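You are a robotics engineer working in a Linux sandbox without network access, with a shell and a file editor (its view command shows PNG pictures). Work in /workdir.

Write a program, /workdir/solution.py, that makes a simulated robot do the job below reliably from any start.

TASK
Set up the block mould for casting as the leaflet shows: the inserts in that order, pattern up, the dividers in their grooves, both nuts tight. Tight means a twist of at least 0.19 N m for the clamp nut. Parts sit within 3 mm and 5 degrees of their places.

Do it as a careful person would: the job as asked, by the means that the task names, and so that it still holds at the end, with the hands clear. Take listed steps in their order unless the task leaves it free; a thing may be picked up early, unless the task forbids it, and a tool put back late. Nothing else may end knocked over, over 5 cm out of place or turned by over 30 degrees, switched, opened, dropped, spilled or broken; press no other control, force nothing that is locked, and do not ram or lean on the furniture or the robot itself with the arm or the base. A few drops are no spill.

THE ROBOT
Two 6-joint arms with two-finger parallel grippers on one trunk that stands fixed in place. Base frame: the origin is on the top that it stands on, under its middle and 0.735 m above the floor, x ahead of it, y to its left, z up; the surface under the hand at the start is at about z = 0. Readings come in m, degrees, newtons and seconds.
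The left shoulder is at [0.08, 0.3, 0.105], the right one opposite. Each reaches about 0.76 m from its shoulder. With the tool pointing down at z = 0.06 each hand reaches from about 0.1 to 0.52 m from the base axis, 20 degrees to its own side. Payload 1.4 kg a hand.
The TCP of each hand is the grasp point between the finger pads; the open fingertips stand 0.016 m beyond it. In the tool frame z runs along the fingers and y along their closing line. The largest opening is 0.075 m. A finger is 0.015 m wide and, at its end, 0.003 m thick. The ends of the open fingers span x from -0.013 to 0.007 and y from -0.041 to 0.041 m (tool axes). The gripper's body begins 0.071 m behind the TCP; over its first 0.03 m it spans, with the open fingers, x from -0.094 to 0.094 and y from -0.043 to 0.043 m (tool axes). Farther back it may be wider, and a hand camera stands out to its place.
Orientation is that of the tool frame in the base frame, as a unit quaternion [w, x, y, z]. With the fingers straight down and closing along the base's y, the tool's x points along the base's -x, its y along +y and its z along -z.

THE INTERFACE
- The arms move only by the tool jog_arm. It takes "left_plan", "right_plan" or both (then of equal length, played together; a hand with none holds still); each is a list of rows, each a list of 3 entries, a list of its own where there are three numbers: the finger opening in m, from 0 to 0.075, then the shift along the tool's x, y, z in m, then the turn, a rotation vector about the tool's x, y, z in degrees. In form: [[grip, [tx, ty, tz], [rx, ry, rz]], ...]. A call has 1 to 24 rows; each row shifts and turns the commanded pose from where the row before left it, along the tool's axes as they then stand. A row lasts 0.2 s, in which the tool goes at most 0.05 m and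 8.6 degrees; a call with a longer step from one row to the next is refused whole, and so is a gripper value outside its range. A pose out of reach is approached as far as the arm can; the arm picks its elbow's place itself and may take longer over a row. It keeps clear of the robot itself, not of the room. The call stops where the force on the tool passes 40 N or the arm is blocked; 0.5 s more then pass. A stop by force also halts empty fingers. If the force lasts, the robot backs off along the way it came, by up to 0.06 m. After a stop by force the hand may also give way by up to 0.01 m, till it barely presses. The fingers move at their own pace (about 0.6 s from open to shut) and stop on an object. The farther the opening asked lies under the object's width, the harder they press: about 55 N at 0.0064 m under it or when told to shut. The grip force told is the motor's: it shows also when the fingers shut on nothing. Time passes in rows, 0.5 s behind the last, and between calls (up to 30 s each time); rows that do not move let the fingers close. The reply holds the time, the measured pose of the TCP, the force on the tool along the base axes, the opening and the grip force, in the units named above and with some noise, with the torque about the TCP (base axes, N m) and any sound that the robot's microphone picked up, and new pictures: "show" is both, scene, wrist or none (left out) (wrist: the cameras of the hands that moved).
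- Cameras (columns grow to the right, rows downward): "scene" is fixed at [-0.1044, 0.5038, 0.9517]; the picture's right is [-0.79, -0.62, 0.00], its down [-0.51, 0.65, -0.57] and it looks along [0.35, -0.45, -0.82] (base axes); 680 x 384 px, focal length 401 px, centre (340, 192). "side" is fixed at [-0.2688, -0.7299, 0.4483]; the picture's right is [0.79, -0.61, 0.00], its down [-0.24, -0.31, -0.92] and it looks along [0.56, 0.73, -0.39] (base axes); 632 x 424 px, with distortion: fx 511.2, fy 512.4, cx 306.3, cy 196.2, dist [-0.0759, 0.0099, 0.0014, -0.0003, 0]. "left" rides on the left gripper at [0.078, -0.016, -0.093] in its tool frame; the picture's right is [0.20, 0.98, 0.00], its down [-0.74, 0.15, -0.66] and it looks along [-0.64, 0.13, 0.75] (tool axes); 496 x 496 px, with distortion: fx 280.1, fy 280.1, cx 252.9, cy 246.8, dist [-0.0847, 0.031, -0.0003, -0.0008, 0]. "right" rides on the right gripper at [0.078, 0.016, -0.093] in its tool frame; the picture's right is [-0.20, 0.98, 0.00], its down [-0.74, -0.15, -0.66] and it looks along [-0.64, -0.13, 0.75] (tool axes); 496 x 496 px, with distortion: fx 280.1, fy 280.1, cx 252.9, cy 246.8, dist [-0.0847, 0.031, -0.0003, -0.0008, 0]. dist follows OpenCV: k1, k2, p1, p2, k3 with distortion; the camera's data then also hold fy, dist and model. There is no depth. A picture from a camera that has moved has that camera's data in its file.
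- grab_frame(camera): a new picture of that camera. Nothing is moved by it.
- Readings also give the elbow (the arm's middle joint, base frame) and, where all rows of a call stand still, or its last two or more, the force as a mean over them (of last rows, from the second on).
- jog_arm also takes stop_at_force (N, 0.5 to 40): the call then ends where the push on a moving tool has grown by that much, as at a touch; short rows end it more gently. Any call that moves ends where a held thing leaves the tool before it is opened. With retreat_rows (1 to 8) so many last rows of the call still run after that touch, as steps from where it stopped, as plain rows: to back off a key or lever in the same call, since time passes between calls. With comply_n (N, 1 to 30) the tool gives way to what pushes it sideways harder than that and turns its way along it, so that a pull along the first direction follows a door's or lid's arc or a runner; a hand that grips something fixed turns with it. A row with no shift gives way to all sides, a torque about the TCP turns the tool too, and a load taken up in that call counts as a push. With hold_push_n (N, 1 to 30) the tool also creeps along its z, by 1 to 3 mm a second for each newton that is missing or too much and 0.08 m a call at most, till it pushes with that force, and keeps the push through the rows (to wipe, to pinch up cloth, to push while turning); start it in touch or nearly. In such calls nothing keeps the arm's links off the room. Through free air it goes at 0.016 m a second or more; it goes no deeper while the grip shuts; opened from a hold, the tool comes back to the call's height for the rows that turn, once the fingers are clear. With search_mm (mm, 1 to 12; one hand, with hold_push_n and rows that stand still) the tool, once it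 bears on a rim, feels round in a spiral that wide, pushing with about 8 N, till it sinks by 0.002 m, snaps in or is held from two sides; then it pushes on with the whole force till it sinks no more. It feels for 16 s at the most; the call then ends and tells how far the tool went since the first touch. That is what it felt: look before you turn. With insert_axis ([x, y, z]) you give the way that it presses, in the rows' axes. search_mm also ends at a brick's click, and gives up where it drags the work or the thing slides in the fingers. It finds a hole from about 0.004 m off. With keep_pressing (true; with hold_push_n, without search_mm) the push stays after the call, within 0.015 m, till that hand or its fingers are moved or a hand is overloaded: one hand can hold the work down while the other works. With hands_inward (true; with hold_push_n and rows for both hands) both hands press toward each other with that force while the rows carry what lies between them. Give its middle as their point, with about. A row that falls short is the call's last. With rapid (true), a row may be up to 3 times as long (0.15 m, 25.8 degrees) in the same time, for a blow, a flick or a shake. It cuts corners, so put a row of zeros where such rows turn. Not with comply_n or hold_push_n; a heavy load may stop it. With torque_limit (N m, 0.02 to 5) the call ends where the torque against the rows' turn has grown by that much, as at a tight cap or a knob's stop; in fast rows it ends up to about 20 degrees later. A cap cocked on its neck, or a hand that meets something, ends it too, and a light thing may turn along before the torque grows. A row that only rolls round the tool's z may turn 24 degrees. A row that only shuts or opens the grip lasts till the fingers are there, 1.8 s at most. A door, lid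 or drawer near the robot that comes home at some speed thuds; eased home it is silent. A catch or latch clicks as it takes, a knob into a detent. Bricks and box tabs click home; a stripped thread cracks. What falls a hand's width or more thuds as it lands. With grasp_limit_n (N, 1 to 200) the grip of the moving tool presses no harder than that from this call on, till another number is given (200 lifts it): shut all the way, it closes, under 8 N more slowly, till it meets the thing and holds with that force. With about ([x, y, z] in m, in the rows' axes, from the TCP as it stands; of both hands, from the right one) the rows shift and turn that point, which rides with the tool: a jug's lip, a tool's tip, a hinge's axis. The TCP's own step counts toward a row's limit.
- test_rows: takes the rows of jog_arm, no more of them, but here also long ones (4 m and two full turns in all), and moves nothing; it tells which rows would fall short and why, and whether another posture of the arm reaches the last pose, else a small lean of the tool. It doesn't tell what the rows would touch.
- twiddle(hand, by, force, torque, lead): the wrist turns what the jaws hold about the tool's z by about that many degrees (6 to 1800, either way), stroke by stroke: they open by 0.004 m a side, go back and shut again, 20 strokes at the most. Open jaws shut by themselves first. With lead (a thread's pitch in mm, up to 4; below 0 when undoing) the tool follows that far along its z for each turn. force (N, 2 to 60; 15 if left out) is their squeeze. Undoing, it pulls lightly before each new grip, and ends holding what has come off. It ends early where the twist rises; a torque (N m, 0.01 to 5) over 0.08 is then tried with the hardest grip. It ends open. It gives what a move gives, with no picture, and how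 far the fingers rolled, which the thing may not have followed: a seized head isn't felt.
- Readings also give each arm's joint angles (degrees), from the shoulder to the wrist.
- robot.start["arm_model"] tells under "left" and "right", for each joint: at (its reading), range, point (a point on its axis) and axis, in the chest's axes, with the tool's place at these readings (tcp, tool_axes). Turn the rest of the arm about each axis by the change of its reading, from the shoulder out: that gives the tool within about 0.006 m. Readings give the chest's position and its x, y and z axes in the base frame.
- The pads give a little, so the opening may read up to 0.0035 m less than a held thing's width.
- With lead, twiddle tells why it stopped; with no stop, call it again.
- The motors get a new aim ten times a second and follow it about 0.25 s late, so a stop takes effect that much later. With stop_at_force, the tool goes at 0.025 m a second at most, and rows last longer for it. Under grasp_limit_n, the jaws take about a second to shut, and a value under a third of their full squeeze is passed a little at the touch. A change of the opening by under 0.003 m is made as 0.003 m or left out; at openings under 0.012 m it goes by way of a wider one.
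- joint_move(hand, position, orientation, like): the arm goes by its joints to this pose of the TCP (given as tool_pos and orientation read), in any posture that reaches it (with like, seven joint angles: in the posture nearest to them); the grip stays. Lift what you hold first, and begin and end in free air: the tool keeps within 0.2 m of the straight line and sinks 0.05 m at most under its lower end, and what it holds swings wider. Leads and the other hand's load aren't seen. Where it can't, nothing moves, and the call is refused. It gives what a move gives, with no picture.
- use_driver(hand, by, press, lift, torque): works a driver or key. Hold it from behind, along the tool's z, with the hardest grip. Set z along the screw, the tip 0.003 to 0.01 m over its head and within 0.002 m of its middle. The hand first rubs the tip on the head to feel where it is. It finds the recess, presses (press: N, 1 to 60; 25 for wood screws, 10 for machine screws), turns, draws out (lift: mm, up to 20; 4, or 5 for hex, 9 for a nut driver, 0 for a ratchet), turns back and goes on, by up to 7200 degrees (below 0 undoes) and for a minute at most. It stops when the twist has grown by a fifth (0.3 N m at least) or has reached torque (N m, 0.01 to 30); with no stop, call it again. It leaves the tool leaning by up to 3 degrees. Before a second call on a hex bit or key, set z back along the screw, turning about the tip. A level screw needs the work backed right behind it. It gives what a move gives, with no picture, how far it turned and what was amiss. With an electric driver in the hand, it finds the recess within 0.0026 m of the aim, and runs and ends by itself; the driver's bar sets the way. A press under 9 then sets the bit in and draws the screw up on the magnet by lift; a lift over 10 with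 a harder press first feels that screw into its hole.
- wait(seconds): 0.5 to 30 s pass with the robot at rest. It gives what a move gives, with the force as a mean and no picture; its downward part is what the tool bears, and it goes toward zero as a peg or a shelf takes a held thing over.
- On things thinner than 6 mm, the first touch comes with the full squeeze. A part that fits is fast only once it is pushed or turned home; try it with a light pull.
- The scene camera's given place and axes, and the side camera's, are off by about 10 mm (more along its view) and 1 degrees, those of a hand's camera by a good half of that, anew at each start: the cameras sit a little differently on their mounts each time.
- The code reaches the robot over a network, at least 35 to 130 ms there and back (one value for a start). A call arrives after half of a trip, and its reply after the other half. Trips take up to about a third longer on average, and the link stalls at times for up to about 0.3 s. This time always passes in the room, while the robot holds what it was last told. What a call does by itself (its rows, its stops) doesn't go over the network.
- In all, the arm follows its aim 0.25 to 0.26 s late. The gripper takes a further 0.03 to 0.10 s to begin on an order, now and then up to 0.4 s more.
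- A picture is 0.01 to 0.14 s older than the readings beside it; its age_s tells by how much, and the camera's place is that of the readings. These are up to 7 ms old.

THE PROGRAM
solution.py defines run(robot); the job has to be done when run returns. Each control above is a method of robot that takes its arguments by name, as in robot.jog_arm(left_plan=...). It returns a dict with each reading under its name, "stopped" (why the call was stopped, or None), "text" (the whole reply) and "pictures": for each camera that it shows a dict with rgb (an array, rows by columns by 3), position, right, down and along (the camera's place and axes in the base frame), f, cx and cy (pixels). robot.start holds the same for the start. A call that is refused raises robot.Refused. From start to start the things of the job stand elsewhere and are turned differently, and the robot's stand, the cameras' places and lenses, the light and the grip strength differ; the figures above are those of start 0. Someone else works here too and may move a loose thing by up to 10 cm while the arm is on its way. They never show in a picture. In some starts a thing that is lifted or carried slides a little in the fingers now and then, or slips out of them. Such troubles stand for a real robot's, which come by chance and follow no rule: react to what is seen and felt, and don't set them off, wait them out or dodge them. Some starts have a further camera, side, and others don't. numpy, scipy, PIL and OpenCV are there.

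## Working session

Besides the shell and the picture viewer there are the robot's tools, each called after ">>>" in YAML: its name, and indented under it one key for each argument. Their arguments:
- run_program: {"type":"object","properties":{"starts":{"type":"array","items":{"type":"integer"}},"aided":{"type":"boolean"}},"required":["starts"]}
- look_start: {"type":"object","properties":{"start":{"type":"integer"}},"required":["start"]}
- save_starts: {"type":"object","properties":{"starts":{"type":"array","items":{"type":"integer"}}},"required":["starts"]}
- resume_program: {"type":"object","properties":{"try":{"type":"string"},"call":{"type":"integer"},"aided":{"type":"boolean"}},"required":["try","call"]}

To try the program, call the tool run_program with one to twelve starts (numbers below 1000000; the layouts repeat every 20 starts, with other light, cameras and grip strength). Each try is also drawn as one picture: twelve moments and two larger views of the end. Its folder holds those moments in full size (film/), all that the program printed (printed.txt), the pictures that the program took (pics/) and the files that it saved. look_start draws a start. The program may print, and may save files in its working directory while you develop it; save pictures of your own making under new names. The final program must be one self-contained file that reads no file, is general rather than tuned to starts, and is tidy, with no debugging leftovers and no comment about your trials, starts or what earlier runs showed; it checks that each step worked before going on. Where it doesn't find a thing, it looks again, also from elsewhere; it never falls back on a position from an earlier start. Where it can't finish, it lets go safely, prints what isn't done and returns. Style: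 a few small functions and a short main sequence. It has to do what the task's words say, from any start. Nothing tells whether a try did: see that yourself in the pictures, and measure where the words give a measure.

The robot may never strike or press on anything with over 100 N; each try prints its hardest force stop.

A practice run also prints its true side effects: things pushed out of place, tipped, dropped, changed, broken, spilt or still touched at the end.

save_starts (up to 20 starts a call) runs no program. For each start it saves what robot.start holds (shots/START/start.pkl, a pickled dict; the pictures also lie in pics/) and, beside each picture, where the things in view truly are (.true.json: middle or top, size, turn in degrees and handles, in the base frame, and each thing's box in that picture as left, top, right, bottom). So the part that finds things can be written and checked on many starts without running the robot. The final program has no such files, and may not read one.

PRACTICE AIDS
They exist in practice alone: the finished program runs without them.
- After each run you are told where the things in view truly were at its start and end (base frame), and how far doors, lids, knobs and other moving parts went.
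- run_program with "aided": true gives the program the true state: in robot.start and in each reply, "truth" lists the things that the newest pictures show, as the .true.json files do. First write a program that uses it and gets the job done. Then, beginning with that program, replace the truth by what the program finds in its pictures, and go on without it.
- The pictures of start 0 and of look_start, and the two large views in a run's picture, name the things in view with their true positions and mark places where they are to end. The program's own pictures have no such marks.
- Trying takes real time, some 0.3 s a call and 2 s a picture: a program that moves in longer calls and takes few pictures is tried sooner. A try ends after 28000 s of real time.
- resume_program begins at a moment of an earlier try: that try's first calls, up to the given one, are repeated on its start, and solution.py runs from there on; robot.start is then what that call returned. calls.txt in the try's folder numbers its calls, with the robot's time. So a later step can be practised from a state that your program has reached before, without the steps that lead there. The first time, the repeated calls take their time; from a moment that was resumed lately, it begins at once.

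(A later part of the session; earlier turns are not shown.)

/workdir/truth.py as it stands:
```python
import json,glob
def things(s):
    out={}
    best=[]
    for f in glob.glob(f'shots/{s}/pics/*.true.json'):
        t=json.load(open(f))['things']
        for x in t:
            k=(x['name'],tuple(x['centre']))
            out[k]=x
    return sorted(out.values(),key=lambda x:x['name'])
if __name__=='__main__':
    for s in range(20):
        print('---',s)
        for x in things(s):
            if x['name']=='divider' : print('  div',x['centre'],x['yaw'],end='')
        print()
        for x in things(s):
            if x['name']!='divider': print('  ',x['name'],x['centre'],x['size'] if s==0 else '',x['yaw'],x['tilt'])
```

View /workdir/v/m0.png

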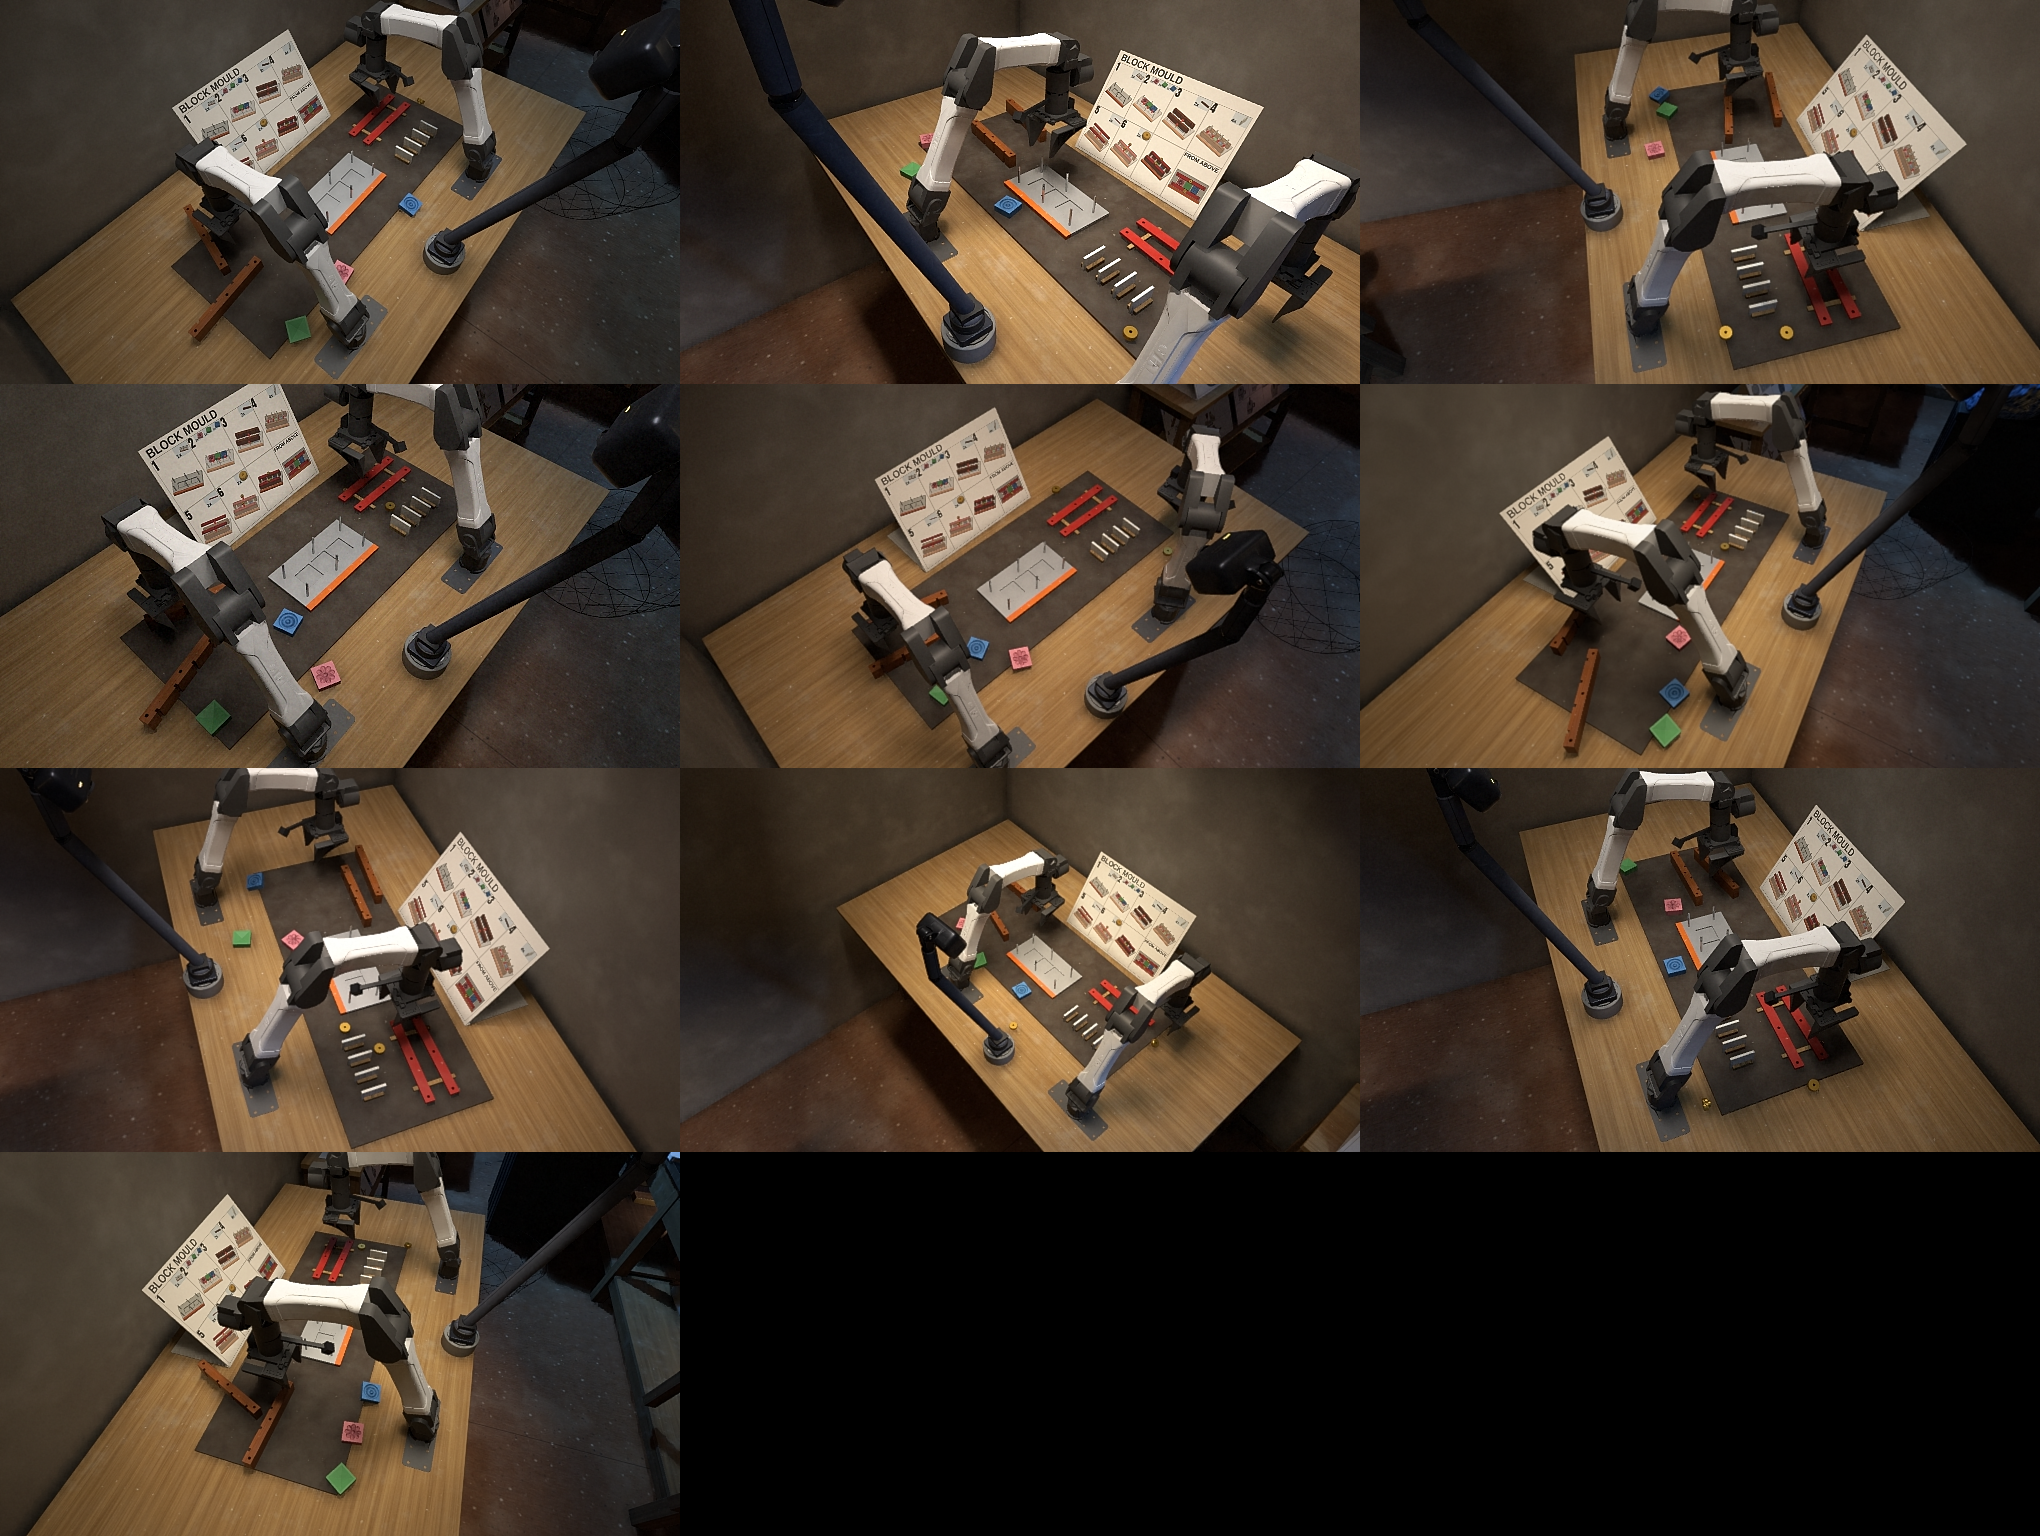

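>>> look_start:
  start: 3

```text
time_s: 0.0
left_tool_pos: [0.3987, 0.2947, 0.1049]
left_orientation: [-0.003, -0.001, 1.0, -0.005]
left_contact_force: [-0.2, -1.0, 0.0]
left_moment: [-0.03, -0.03, -0.03]
left_width: 0.075
left_gripper_force: 0.1
left_joint angles: [0.5, 25.0, 0.0, 78.6, 76.6, 89.4, 0.6]
left_elbow: [0.192, 0.2991, 0.3439]
right_tool_pos: [0.399, -0.2946, 0.1207]
right_orientation: [-0.01, 0.003, 1.0, 0.004]
right_contact_force: [-0.5, 0.5, -0.2]
right_moment: [0.01, 0.0, 0.04]
right_width: 0.075
right_gripper_force: 0.1
right_joint angles: [0.5, 26.0, 0.0, 73.7, 81.4, 89.5, 0.8]
right_elbow: [0.1961, -0.299, 0.3419]
chest position: [-0.0001, -0.0002, 0.1048]
chest axes: [[1.0, 0.0, 0.0], [0.0, 1.0, 0.0], [0.0, 0.0, 1.0]]
pictures: runs/002_start3/pics/000_scene.png, runs/002_start3/pics/000_right.png, runs/002_start3/pics/000_left.png, runs/002_start3/pics/000_side.png
```

```bash
cd /workdir; python3 -c "
import cv2,numpy as np,pickle,json
for s in range(20):
    st=pickle.load(open(f'shots/{s}/start.pkl','rb'))
    p=st['pictures']
    print(s,list(p),[ (c,p[c]['rgb'].shape[:2],p[c]['f'],p[c]['cx'],p[c]['cy'],np.round(p[c].get('dist',[0])[0],3)) for c in ('left','right','scene')], st['left_tool_pos'],st['right_tool_pos'], st['chest position'])
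"
```

```text
0 ['scene', 'right', 'left', 'side'] [('left', (496, 496), 280.1, 252.9, 246.8, np.float64(-0.085)), ('right', (496, 496), 280.1, 252.9, 246.8, np.float64(-0.085)), ('scene', (384, 680), 401.0, 340.0, 192.0, np.int64(0))] [0.3949, 0.2945, 0.1158] [0.3983, -0.2953, 0.121] [0.0001, -0.0001, 0.105]
1 ['scene', 'right', 'left', 'side'] [('left', (496, 496), 280.1, 252.9, 246.8, np.float64(-0.085)), ('right', (496, 496), 280.1, 252.9, 246.8, np.float64(-0.085)), ('scene', (384, 680), 446.1, 340.0, 192.0, np.int64(0))] [0.3984, 0.2943, 0.1221] [0.3947, -0.295, 0.1274] [-0.0001, 0.0002, 0.1049]
2 ['scene', 'right', 'left', 'side'] [('left', (496, 496), 280.1, 252.9, 246.8, np.float64(-0.085)), ('right', (496, 496), 280.1, 252.9, 246.8, np.float64(-0.085)), ('scene', (384, 680), 406.8, 340.0, 192.0, np.int64(0))] [0.3963, 0.2949, 0.1252] [0.3974, -0.2939, 0.1264] [0.0001, 0.0, 0.1051]
3 ['scene', 'right', 'left', 'side'] [('left', (496, 496), 280.1, 252.9, 246.8, np.float64(-0.085)), ('right', (496, 496), 280.1, 252.9, 246.8, np.float64(-0.085)), ('scene', (384, 680), 463.6, 340.0, 192.0, np.int64(0))] [0.3987, 0.2947, 0.1049] [0.399, -0.2946, 0.1207] [-0.0001, -0.0002, 0.1048]
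4 ['scene', 'right', 'left', 'side'] [('left', (496, 496), 280.1, 252.9, 246.8, np.float64(-0.085)), ('right', (496, 496), 280.1, 252.9, 246.8, np.float64(-0.085)), ('scene', (384, 680), 527.5, 340.0, 192.0, np.int64(0))] [0.3975, 0.2953, 0.1293] [0.1949, -0.5287, 0.1284] [-0.0001, -0.0001, 0.1051]
5 ['scene', 'right', 'left', 'side'] [('left', (496, 496), 280.1, 252.9, 246.8, np.float64(-0.085)), ('right', (496, 496), 280.1, 252.9, 246.8, np.float64(-0.085)), ('scene', (384, 680), 391.8, 340.0, 192.0, np.int64(0))] [0.3985, 0.2942, 0.1158] [0.3989, -0.2953, 0.1212] [0.0001, 0.0001, 0.1051]
6 ['scene', 'right', 'left', 'side'] [('left', (496, 496), 280.1, 252.9, 246.8, np.float64(-0.085)), ('right', (496, 496), 280.1, 252.9, 246.8, np.float64(-0.085)), ('scene', (384, 680), 527.5, 340.0, 192.0, np.int64(0))] [0.394, 0.2945, 0.1156] [0.3987, -0.2942, 0.1203] [0.0002, 0.0001, 0.1051]
7 ['scene', 'right', 'left', 'side'] [('left', (496, 496), 280.1, 252.9, 246.8, np.float64(-0.085)), ('right', (496, 496), 280.1, 252.9, 246.8, np.float64(-0.085)), ('scene', (384, 680), 527.5, 340.0, 192.0, np.int64(0))] [0.397, 0.2947, 0.1153] [0.3996, -0.2945, 0.1207] [-0.0, 0.0, 0.105]
8 ['scene', 'right', 'left', 'side'] [('left', (496, 496), 280.1, 252.9, 246.8, np.float64(-0.085)), ('right', (496, 496), 280.1, 252.9, 246.8, np.float64(-0.085)), ('scene', (384, 680), 527.5, 340.0, 192.0, np.int64(0))] [0.3959, 0.2942, 0.1161] [0.3981, -0.295, 0.1209] [0.0002, 0.0001, 0.105]
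9 ['scene', 'right', 'left', 'side'] [('left', (496, 496), 280.1, 252.9, 246.8, np.float64(-0.085)), ('right', (496, 496), 280.1, 252.9, 246.8, np.float64(-0.085)), ('scene', (384, 680), 348.9, 340.0, 192.0, np.int64(0))] [0.3969, 0.2945, 0.1156] [0.3983, -0.2945, 0.121] [-0.0, -0.0001, 0.1052]
10 ['scene', 'right', 'left', 'side'] [('left', (496, 496), 280.1, 252.9, 246.8, np.float64(-0.085)), ('right', (496, 496), 280.1, 252.9, 246.8, np.float64(-0.085)), ('scene', (384, 680), 507.9, 340.0, 192.0, np.int64(0))] [0.3983, 0.2943, 0.1148] [0.3985, -0.2946, 0.1202] [0.0001, -0.0, 0.105]
11 ['scene', 'right', 'left', 'side'] [('left', (496, 496), 280.1, 252.9, 246.8, np.float64(-0.085)), ('right', (496, 496), 280.1, 252.9, 246.8, np.float64(-0.085)), ('scene', (384, 680), 501.5, 340.0, 192.0, np.int64(0))] [0.3989, 0.2946, 0.1152] [0.398, -0.2948, 0.1209] [-0.0001, -0.0002, 0.1053]
12 ['scene', 'right', 'left', 'side'] [('left', (496, 496), 280.1, 252.9, 246.8, np.float64(-0.085)), ('right', (496, 496), 280.1, 252.9, 246.8, np.float64(-0.085)), ('scene', (384, 680), 382.3, 340.0, 192.0, np.int64(0))] [0.3969, 0.2949, 0.1157] [0.3983, -0.2947, 0.1208] [-0.0, 0.0, 0.1049]
13 ['scene', 'right', 'left', 'side'] [('left', (496, 496), 280.1, 252.9, 246.8, np.float64(-0.085)), ('right', (496, 496), 280.1, 252.9, 246.8, np.float64(-0.085)), ('scene', (384, 680), 396.5, 340.0, 192.0, np.int64(0))] [0.3996, 0.2946, 0.1053] [0.3981, -0.2946, 0.1216] [0.0, -0.0, 0.1048]
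14 ['scene', 'right', 'left', 'side'] [('left', (496, 496), 280.1, 252.9, 246.8, np.float64(-0.085)), ('right', (496, 496), 280.1, 252.9, 246.8, np.float64(-0.085)), ('scene', (384, 680), 356.7, 340.0, 192.0, np.int64(0))] [0.3977, 0.2946, 0.1157] [0.399, -0.2945, 0.121] [0.0, -0.0002, 0.105]
15 ['scene', 'right', 'left', 'side'] [('left', (496, 496), 280.1, 252.9, 246.8, np.float64(-0.085)), ('right', (496, 496), 280.1, 252.9, 246.8, np.float64(-0.085)), ('scene', (384, 680), 527.5, 340.0, 192.0, np.int64(0))] [0.3972, 0.2951, 0.1145] [0.3983, -0.2948, 0.1204] [-0.0, 0.0001, 0.1049]
16 ['scene', 'right', 'left', 'side'] [('left', (496, 496), 280.1, 252.9, 246.8, np.float64(-0.085)), ('right', (496, 496), 280.1, 252.9, 246.8, np.float64(-0.085)), ('scene', (384, 680), 527.5, 340.0, 192.0, np.int64(0))] [0.3985, 0.2947, 0.1186] [0.397, -0.2953, 0.1223] [-0.0001, 0.0001, 0.1051]
17 ['scene', 'right', 'left', 'side'] [('left', (496, 496), 280.1, 252.9, 246.8, np.float64(-0.085)), ('right', (496, 496), 280.1, 252.9, 246.8, np.float64(-0.085)), ('scene', (384, 680), 369.7, 340.0, 192.0, np.int64(0))] [0.3997, 0.2946, 0.1137] [0.3991, -0.2943, 0.1208] [-0.0, -0.0001, 0.1052]
18 ['scene', 'right', 'left', 'side'] [('left', (496, 496), 280.1, 252.9, 246.8, np.float64(-0.085)), ('right', (496, 496), 280.1, 252.9, 246.8, np.float64(-0.085)), ('scene', (384, 680), 527.5, 340.0, 192.0, np.int64(0))] [0.3946, 0.2943, 0.1154] [0.3977, -0.2947, 0.1203] [0.0, -0.0001, 0.1051]
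19 ['scene', 'right', 'left', 'side'] [('left', (496, 496), 280.1, 252.9, 246.8, np.float64(-0.085)), ('right', (496, 496), 280.1, 252.9, 246.8, np.float64(-0.085)), ('scene', (384, 680), 527.5, 340.0, 192.0, np.int64(0))] [0.3983, 0.2948, 0.1086] [0.398, -0.2955, 0.1209] [-0.0001, 0.0, 0.1051]
```

View /workdir/runs/002_start3/pics/000_scene.png

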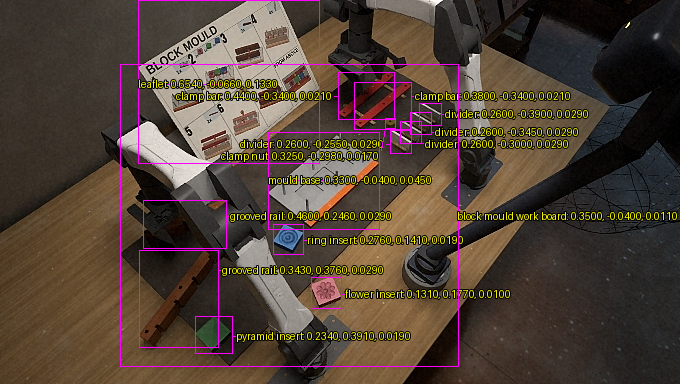

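```bash
cd /workdir; mkdir -p dev; cat > dev/base.py <<'E'
import pickle, time
import numpy as np, cv2
from scipy.spatial.transform import Rotation as Rot
DOWN=np.diag([-1.,1,-1])
def quat(q): return Rot.from_quat([q[1],q[2],q[3],q[0]]).as_matrix()
def rz(d): return Rot.from_euler('z',d,degrees=True).as_matrix()
def ry(d): return Rot.from_euler('y',d,degrees=True).as_matrix()
def rx(d): return Rot.from_euler('x',d,degrees=True).as_matrix()
def rv(R): return Rot.from_matrix(R).as_rotvec(degrees=True)
LOG=[]
class Arm:
    def __init__(s,robot,side):
        s.robot=robot; s.side=side; s.take(robot.start); s.grip=0.075
    def take(s,r):
        s.r=r; s.p=np.array(r[s.side+'_tool_pos']); s.R=quat(r[s.side+'_orientation'])
        LOG.append((s.side,r))
    def rows(s,p,R,grip,step=0.04,ang=8):
        d=np.asarray(p)-s.p; w=rv(s.R.T@R)
        n=int(max(1,np.ceil(np.linalg.norm(d)/step),np.ceil(np.linalg.norm(w)/ang)))
        out=[];Rc=s.R
        for i in range(n):
            out.append([grip,list(map(float,Rc.T@d/n)),list(map(float,w/n))])
            Rc=Rc@Rot.from_rotvec(w/n,degrees=True).as_matrix()
        return out
    def jog(s,rows,**kw):
        for i in range(0,len(rows),24):
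            r=s.robot.jog_arm(**{s.side+'_plan':rows[i:i+24]},**kw); s.take(r)
        return r
    def go(s,p,R,grip=None,step=0.04,**kw):
        if grip is not None: s.grip=grip
        r=s.jog(s.rows(p,R,s.grip,step),**kw)
        print(s.side,'go',np.round(p,3),'err',np.round((s.p-p)*1000,1),np.round(rv(s.R@R.T),2),r['stopped'],'F',r[s.side+'_contact_force'],'t',r['time_s'])
        return r
    def pic(s):
        r=s.robot.grab_frame(camera=s.side); LOG.append((s.side,r)); return r
def dump(): pickle.dump(LOG,open('log.pkl','wb'))
E
cat > dev/e1.py <<'E'
def run(robot):
    L=Arm(robot,'left'); R=Arm(robot,'right')
    T={t['name']:t for t in robot.start['truth']}
    b=np.array(T['mould base']['centre']); lf=np.array(T['leaflet']['centre'])
    t0=time.time()
    r=L.go([0.35,0.3,0.25],DOWN); print(r['text']); print(list(r.keys()))
    r=L.jog([[0.075,[0,0,0],[0,0,0]]]); print(r['text'])
    r=L.jog([[0.075,[0,0,0],[0,0,0]]]*3); print(r['text'])
    r=L.pic(); print(r['text'], list(r.keys()), time.time()-t0)
    Rl=ry(-40)@DOWN
    L.go([0.42,lf[1]+0.02,0.26],Rl); L.pic()
    for dy in (0.15,0.05,-0.05,-0.15):
        for x,z in ((0.58,0.235),(0.53,0.14)):
            L.go([x,lf[1]+dy,z],Rl); L.pic()
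    L.go([0.42,lf[1]+0.02,0.26],Rl)
    L.go([b[0]+0.03,b[1],0.2],DOWN); L.pic()
    L.go([b[0]+0.03,b[1],0.12],DOWN); L.pic()
    L.go([b[0]+0.03,b[1]+0.08,0.11],DOWN); L.pic()
    L.go([b[0]-0.05,b[1],0.12],ry(-30)@DOWN); L.pic()
    print(time.time()-t0)
    dump()
E
cat dev/base.py dev/e1.py > solution.py
```

```text
(no output)
```

>>> run_program:
  starts: [0]
  aided: true

```text
start 0: the program ran to its end; ended at 22 s after 31 calls; force stops 0; side effects: none; picture: runs/003_start0/film.png
truly, at the start (base frame, m): flower insert middle [0.171, 0.205, 0.019], turned -82.0 degrees; pyramid insert middle [0.162, 0.373, 0.017], turned 146.0 degrees; ring insert middle [0.15, -0.075, 0.014], turned 90.0 degrees; grooved rail middle [0.341, 0.423, 0.029], turned -85.0 degrees; clamp bar middle [0.38, -0.29, 0.021], turned -91.0 degrees; grooved rail middle [0.506, 0.352, 0.029], turned 165.0 degrees; clamp bar middle [0.44, -0.29, 0.021], turned -89.0 degrees; divider middle [0.26, -0.205, 0.029], turned -90.0 degrees; divider middle [0.26, -0.25, 0.029], turned -90.0 degrees; divider middle [0.26, -0.295, 0.029], turned -90.0 degrees; divider middle [0.26, -0.34, 0.029], turned -90.0 degrees; clamp nut middle [0.16, -0.415, 0.01], turned 81.0 degrees; clamp nut middle [0.355, -0.449, 0.011], turned -164.0 degrees; mould base middle [0.33, 0.01, 0.045], turned -90.0 degrees; block mould work board middle [0.35, 0.01, 0.011], turned -90.0 degrees; leaflet middle [0.653, -0.005, 0.133], turned -90.0 degrees
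truly, at the end (base frame, m): flower insert middle [0.171, 0.205, 0.019], turned -82.0 degrees; pyramid insert middle [0.162, 0.373, 0.017], turned 146.0 degrees; ring insert middle [0.15, -0.075, 0.014], turned 90.0 degrees; grooved rail middle [0.341, 0.423, 0.029], turned -85.0 degrees; clamp bar middle [0.38, -0.29, 0.021], turned -91.0 degrees; grooved rail middle [0.506, 0.352, 0.029], turned 165.0 degrees; clamp bar middle [0.44, -0.29, 0.021], turned -89.0 degrees; divider middle [0.26, -0.205, 0.029], turned -90.0 degrees; divider middle [0.26, -0.25, 0.029], turned -90.0 degrees; divider middle [0.26, -0.295, 0.029], turned -90.0 degrees; divider middle [0.26, -0.34, 0.029], turned -90.0 degrees; clamp nut middle [0.16, -0.415, 0.01], turned 81.0 degrees; clamp nut middle [0.355, -0.449, 0.011], turned -164.0 degrees; mould base middle [0.33, 0.01, 0.045], turned -90.0 degrees; block mould work board middle [0.35, 0.01, 0.011], turned -90.0 degrees; leaflet middle [0.653, -0.005, 0.133], turned -90.0 degrees
 tool's z of: [120.0, -120.0]
chest position: [0.0001, -0.0001, 0.105]
chest axes: [[1.0, 0.0, 0.0], [0.0, 1.0, 0.0], [0.0, 0.0, 1.0]]
time_s: 3.0
left_tool_pos: [0.3813, 0.2953, 0.1505]
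left_orientation: [-0.013, -0.002, 1.0, -0.005]
left_contact_force: [-0.8, 0.1, -0.6]
left_mean force: [0.14, -0.14, -0.65]
left_moment: [-0.02, -0.02, 0.02]
left_width: 0.075
left_gripper_force: 0.0
left_joint angles: [0.4, 23.0, 0.0, 71.4, 87.2, 89.4, 0.7]
left_elbow: [0.183, 0.299, 0.348]
right_tool_pos: [0.3984, -0.295, 0.1209]
right_orientation: [-0.01, -0.009, 1.0, 0.007]
right_contact_force: [0.0, -0.1, 0.4]
right_mean force: [-0.03, -0.14, 0.06]
right_moment: [-0.01, 0.03, 0.0]
right_width: 0.075
right_gripper_force: 0.1
right_joint angles: [0.6, 26.1, 0.0, 73.6, 81.6, 89.2, -0.5]
right_elbow: [0.1961, -0.2989, 0.3421]
left joints allow a turn about the tool's z of: [120.0, -120.0]
chest position: [0.0001, -0.0001, 0.105]
chest axes: [[1.0, 0.0, 0.0], [0.0, 1.0, 0.0], [0.0, 0.0, 1.0]]
taken ['stopped', 'text', 'taken', 'truth', 'pictures'] 4.252898216247559
left go [0.42  0.015 0.26 ] err [-4.2  1.1  6.3] [-0.21 -0.96 -0.44] None F [-1.8, 2.5, -1.6] t 5.3
left go [0.58  0.145 0.235] err [-48.1 -32.8   9. ] [ 0.52 -0.39  0.92] None F [-0.2, -0.5, 0.5] t 7.0
left go [0.53  0.145 0.14 ] err [ 3.1 -1.8 -3.2] [-0.14  0.01 -0.29] None F [1.9, -0.8, 0.9] t 8.4
left go [0.58  0.045 0.235] err [-21.2  40.3 -40.8] [ 0.07  1.1  -1.19] None F [-0.8, 0.8, -0.9] t 9.7
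left go [0.53  0.045 0.14 ] err [ 2.3 -2.2  5.7] [-0.62 -1.47  0.02] None F [0.3, 0.8, 0.4] t 10.8
left go [ 0.58  -0.055  0.235] err [-38.7  75.2 -72.6] [0.61 0.74 0.34] None F [-0.5, -0.1, 0.7] t 12.1
left go [ 0.53  -0.055  0.14 ] err [12.3 64.7 33.9] [-1.35 -1.58  0.36] None F [-1.4, 1.7, -0.7] t 13.0
left go [ 0.58  -0.155  0.235] err [-37.6 164.3 -65.6] [-1.1  -1.22  0.33] None F [-2.6, 1.5, 0.2] t 14.0
left go [ 0.53  -0.155  0.14 ] err [ 11.2 161.5  28.6] [-1.1  -1.22  0.33] None F [-0.6, 0.8, 1.3] t 14.9
left go [0.42  0.015 0.26 ] err [  2.4  -5.1 -13. ] [ 1.61  1.57 -0.39] None F [1.9, -1.2, 0.3] t 16.4
left go [0.36 0.01 0.2 ] err [58.4  3.2 52.2] [  1.17 -38.17  -0.47] None F [0.3, 0.9, -1.5] t 17.5
left go [0.36 0.01 0.12] err [35.8  1.  86.5] [  0.58 -26.35  -0.69] None F [2.4, -1.3, 2.0] t 18.6
left go [0.36 0.09 0.11] err [-2.   0.  -1.9] [0.11 0.92 1.03] None F [0.4, -0.9, 0.4] t 20.2
left go [0.28 0.01 0.12] err [-0.9  1.   0. ] [-0.49  0.45 -0.84] None F [1.8, -1.5, 0.7] t 21.8
35.2956976890564
```

```bash
cd /workdir; ls -R runs/003_start0 | head -70; head -30 runs/003_start0/printed.txt; cat runs/003_start0/calls.txt | cut -c1-200 | head -8
```

```text
runs/003_start0:
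calls.txt
film
film.png
log.pkl
pics
printed.txt
solution.py

runs/003_start0/film:
00_0s.png
01_0s.png
02_5s.png
03_5s.png
04_11s.png
05_11s.png
06_16s.png
07_16s.png
08_22s.png
09_22s.png
10_22s.png
11_22s.png

runs/003_start0/pics:
000_left.json
000_left.png
000_right.json
000_right.png
000_scene.json
000_scene.png
000_side.json
000_side.png
004_left.json
004_left.png
007_left.json
007_left.png
009_left.json
009_left.png
011_left.json
011_left.png
013_left.json
013_left.png
016_left.json
016_left.png
018_left.json
018_left.png
020_left.json
020_left.png
022_left.json
022_left.png
024_left.json
024_left.png
028_left.json
028_left.png
030_left.json
030_left.png
032_left.json
032_left.png
035_left.json
035_left.png
left go [0.35 0.3  0.25] err [ 31.   -5.  -99.5] [-0.57  1.6   0.23] None F [0.0, -0.1, -1.5] t 1.0
time_s: 1.0
left_tool_pos: [0.381, 0.295, 0.1505]
left_orientation: [-0.014, -0.002, 1.0, -0.005]
left_contact_force: [0.0, -0.1, -1.5]
left_moment: [-0.02, -0.04, -0.02]
left_width: 0.075
left_gripper_force: 0.0
left_joint angles: [0.5, 23.0, 0.0, 71.4, 87.3, 89.4, 0.7]
left_elbow: [0.183, 0.299, 0.348]
left hand out of reach, approached as far as the arm can: row 2 (row 2: joint 4 at its end (1 is at the shoulder); short by 0.028 m and 0.0 degrees)
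right_tool_pos: [0.3984, -0.295, 0.1209]
right_orientation: [-0.01, -0.009, 1.0, 0.007]
right_contact_force: [-1.1, 0.1, 0.0]
right_moment: [-0.01, -0.02, 0.02]
right_width: 0.075
right_gripper_force: 0.1
right_joint angles: [0.6, 26.1, 0.0, 73.6, 81.6, 89.2, -0.5]
right_elbow: [0.1961, -0.2989, 0.3421]
left joints allow a turn about the tool's z of: [120.0, -120.0]
chest position: [0.0001, -0.0001, 0.105]
chest axes: [[1.0, 0.0, 0.0], [0.0, 1.0, 0.0], [0.0, 0.0, 1.0]]
['stopped', 'text', 'time_s', 'left_tool_pos', 'left_orientation', 'left_contact_force', 'left_moment', 'left_width', 'left_gripper_force', 'left_joint angles', 'left_elbow', 'left hand out of reach, approached as far as the arm can', 'right_tool_pos', 'right_orientation', 'right_contact_force', 'right_moment', 'right_width', 'right_gripper_force', 'right_joint angles', 'right_elbow', "left joints allow a turn about the tool's z of", 'chest position', 'chest axes', 'truth', 'pictures']
time_s: 1.8
left_tool_pos: [0.3813, 0.2953, 0.1504]
left_orientation: [-0.013, -0.002, 1.0, -0.005]
left_contact_force: [-0.6, -0.5, -0.9]
left_mean force: [0.1, 0.08, -0.41]
left_moment: [0.01, -0.01, 0.04]
left_width: 0.075
1 1.0 s jog_arm
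2 1.8 s jog_arm
3 3.0 s jog_arm
4 3.1 s grab_frame
5 5.3 s jog_arm
6 5.4 s grab_frame
7 7.0 s jog_arm
8 7.1 s grab_frame
```

```bash
cd /workdir; cat > mont.py <<'E'
import sys,cv2,numpy as np
def mont(ims,cols=3,out='v/a.png',scale=1):
    ims=[cv2.imread(i) if isinstance(i,str) else i for i in ims]
    h=max(i.shape[0] for i in ims); w=max(i.shape[1] for i in ims)
    ims=[cv2.copyMakeBorder(i,0,h-i.shape[0],0,w-i.shape[1],cv2.BORDER_CONSTANT) for i in ims]
    while len(ims)%cols: ims.append(np.zeros_like(ims[0]))
    m=np.vstack([np.hstack(ims[i:i+cols]) for i in range(0,len(ims),cols)])
    if scale!=1: m=cv2.resize(m,None,fx=scale,fy=scale,interpolation=cv2.INTER_CUBIC if scale>1 else cv2.INTER_AREA)
    cv2.imwrite(out,m)
if __name__=='__main__':
    mont(sys.argv[3:],int(sys.argv[1]),scale=float(sys.argv[2]))
E
python3 -c "
from mont import *
import glob
fs=sorted(glob.glob('runs/003_start0/pics/0*_left.png'))[2:]
mont([cv2.imread(f)[::-1,::-1] for f in fs[:-1]],4)
"
```

```text
(no output)
```

View /workdir/v/a.png

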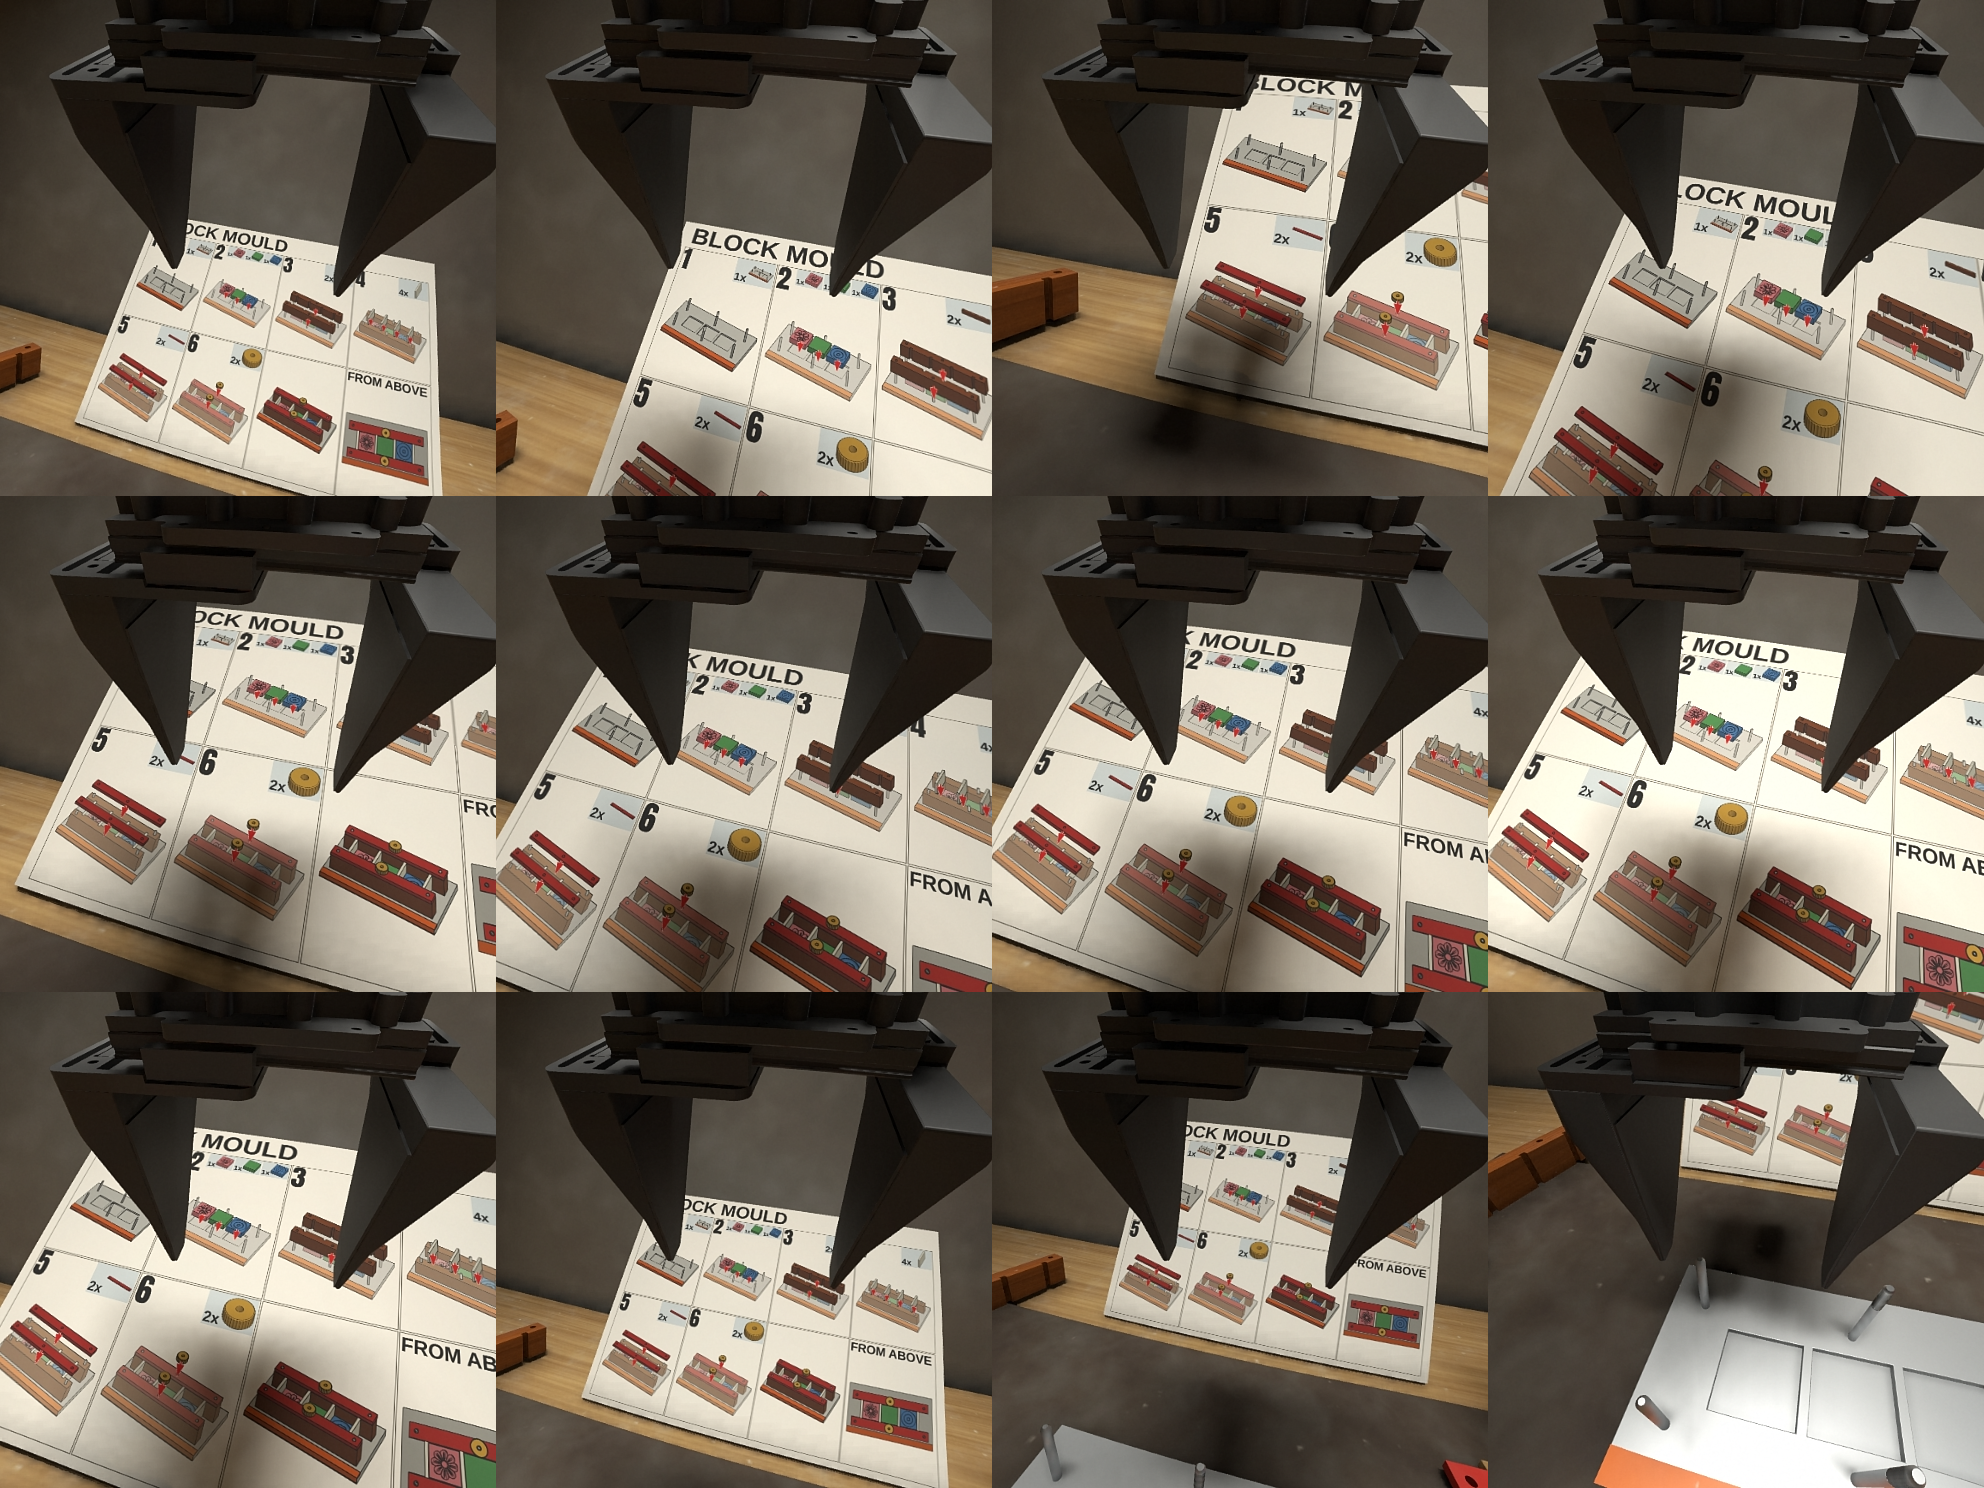

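```bash
cd /workdir; cat > geo.py <<'E'
import numpy as np,cv2
def proj(p,X):
    X=np.atleast_2d(X)-p['position']
    c=np.stack([X@p['right'],X@p['down'],X@p['along']],1)
    x=c[:,:2]/c[:,2:]
    if 'dist' in p:
        k1,k2,p1,p2,k3=p['dist']; r2=(x**2).sum(1)
        f=1+k1*r2+k2*r2**2+k3*r2**3
        x=np.stack([x[:,0]*f+2*p1*x[:,0]*x[:,1]+p2*(r2+2*x[:,0]**2),x[:,1]*f+p1*(r2+2*x[:,1]**2)+2*p2*x[:,0]*x[:,1]],1)
    return x*[p['f'],p.get('fy',p['f'])]+[p['cx'],p['cy']]
E
python3 -c "
from mont import *
from geo import *
from truth import things
import pickle
ims=[]
for s in range(20):
    st=pickle.load(open(f'shots/{s}/start.pkl','rb'))
    T={t['name']:t for t in things(s)}
    c=T['leaflet']['centre'] if 'leaflet' in T else [0.705,-0.09,0.133]
    u,v=np.meshgrid(np.linspace(0.23,-0.23,480),np.linspace(0.17,-0.17,340))
    X=np.stack([c[0]+v*0.58,c[1]+u,c[2]+v*0.81],-1).reshape(-1,3)
    p=st['pictures']['scene']
    uv=proj(p,X).reshape(340,480,2).astype(np.float32)
    ims.append(cv2.remap(p['rgb'][...,::-1],uv,None,cv2.INTER_CUBIC))
mont(ims,4)
"
```

```text
(no output)
```

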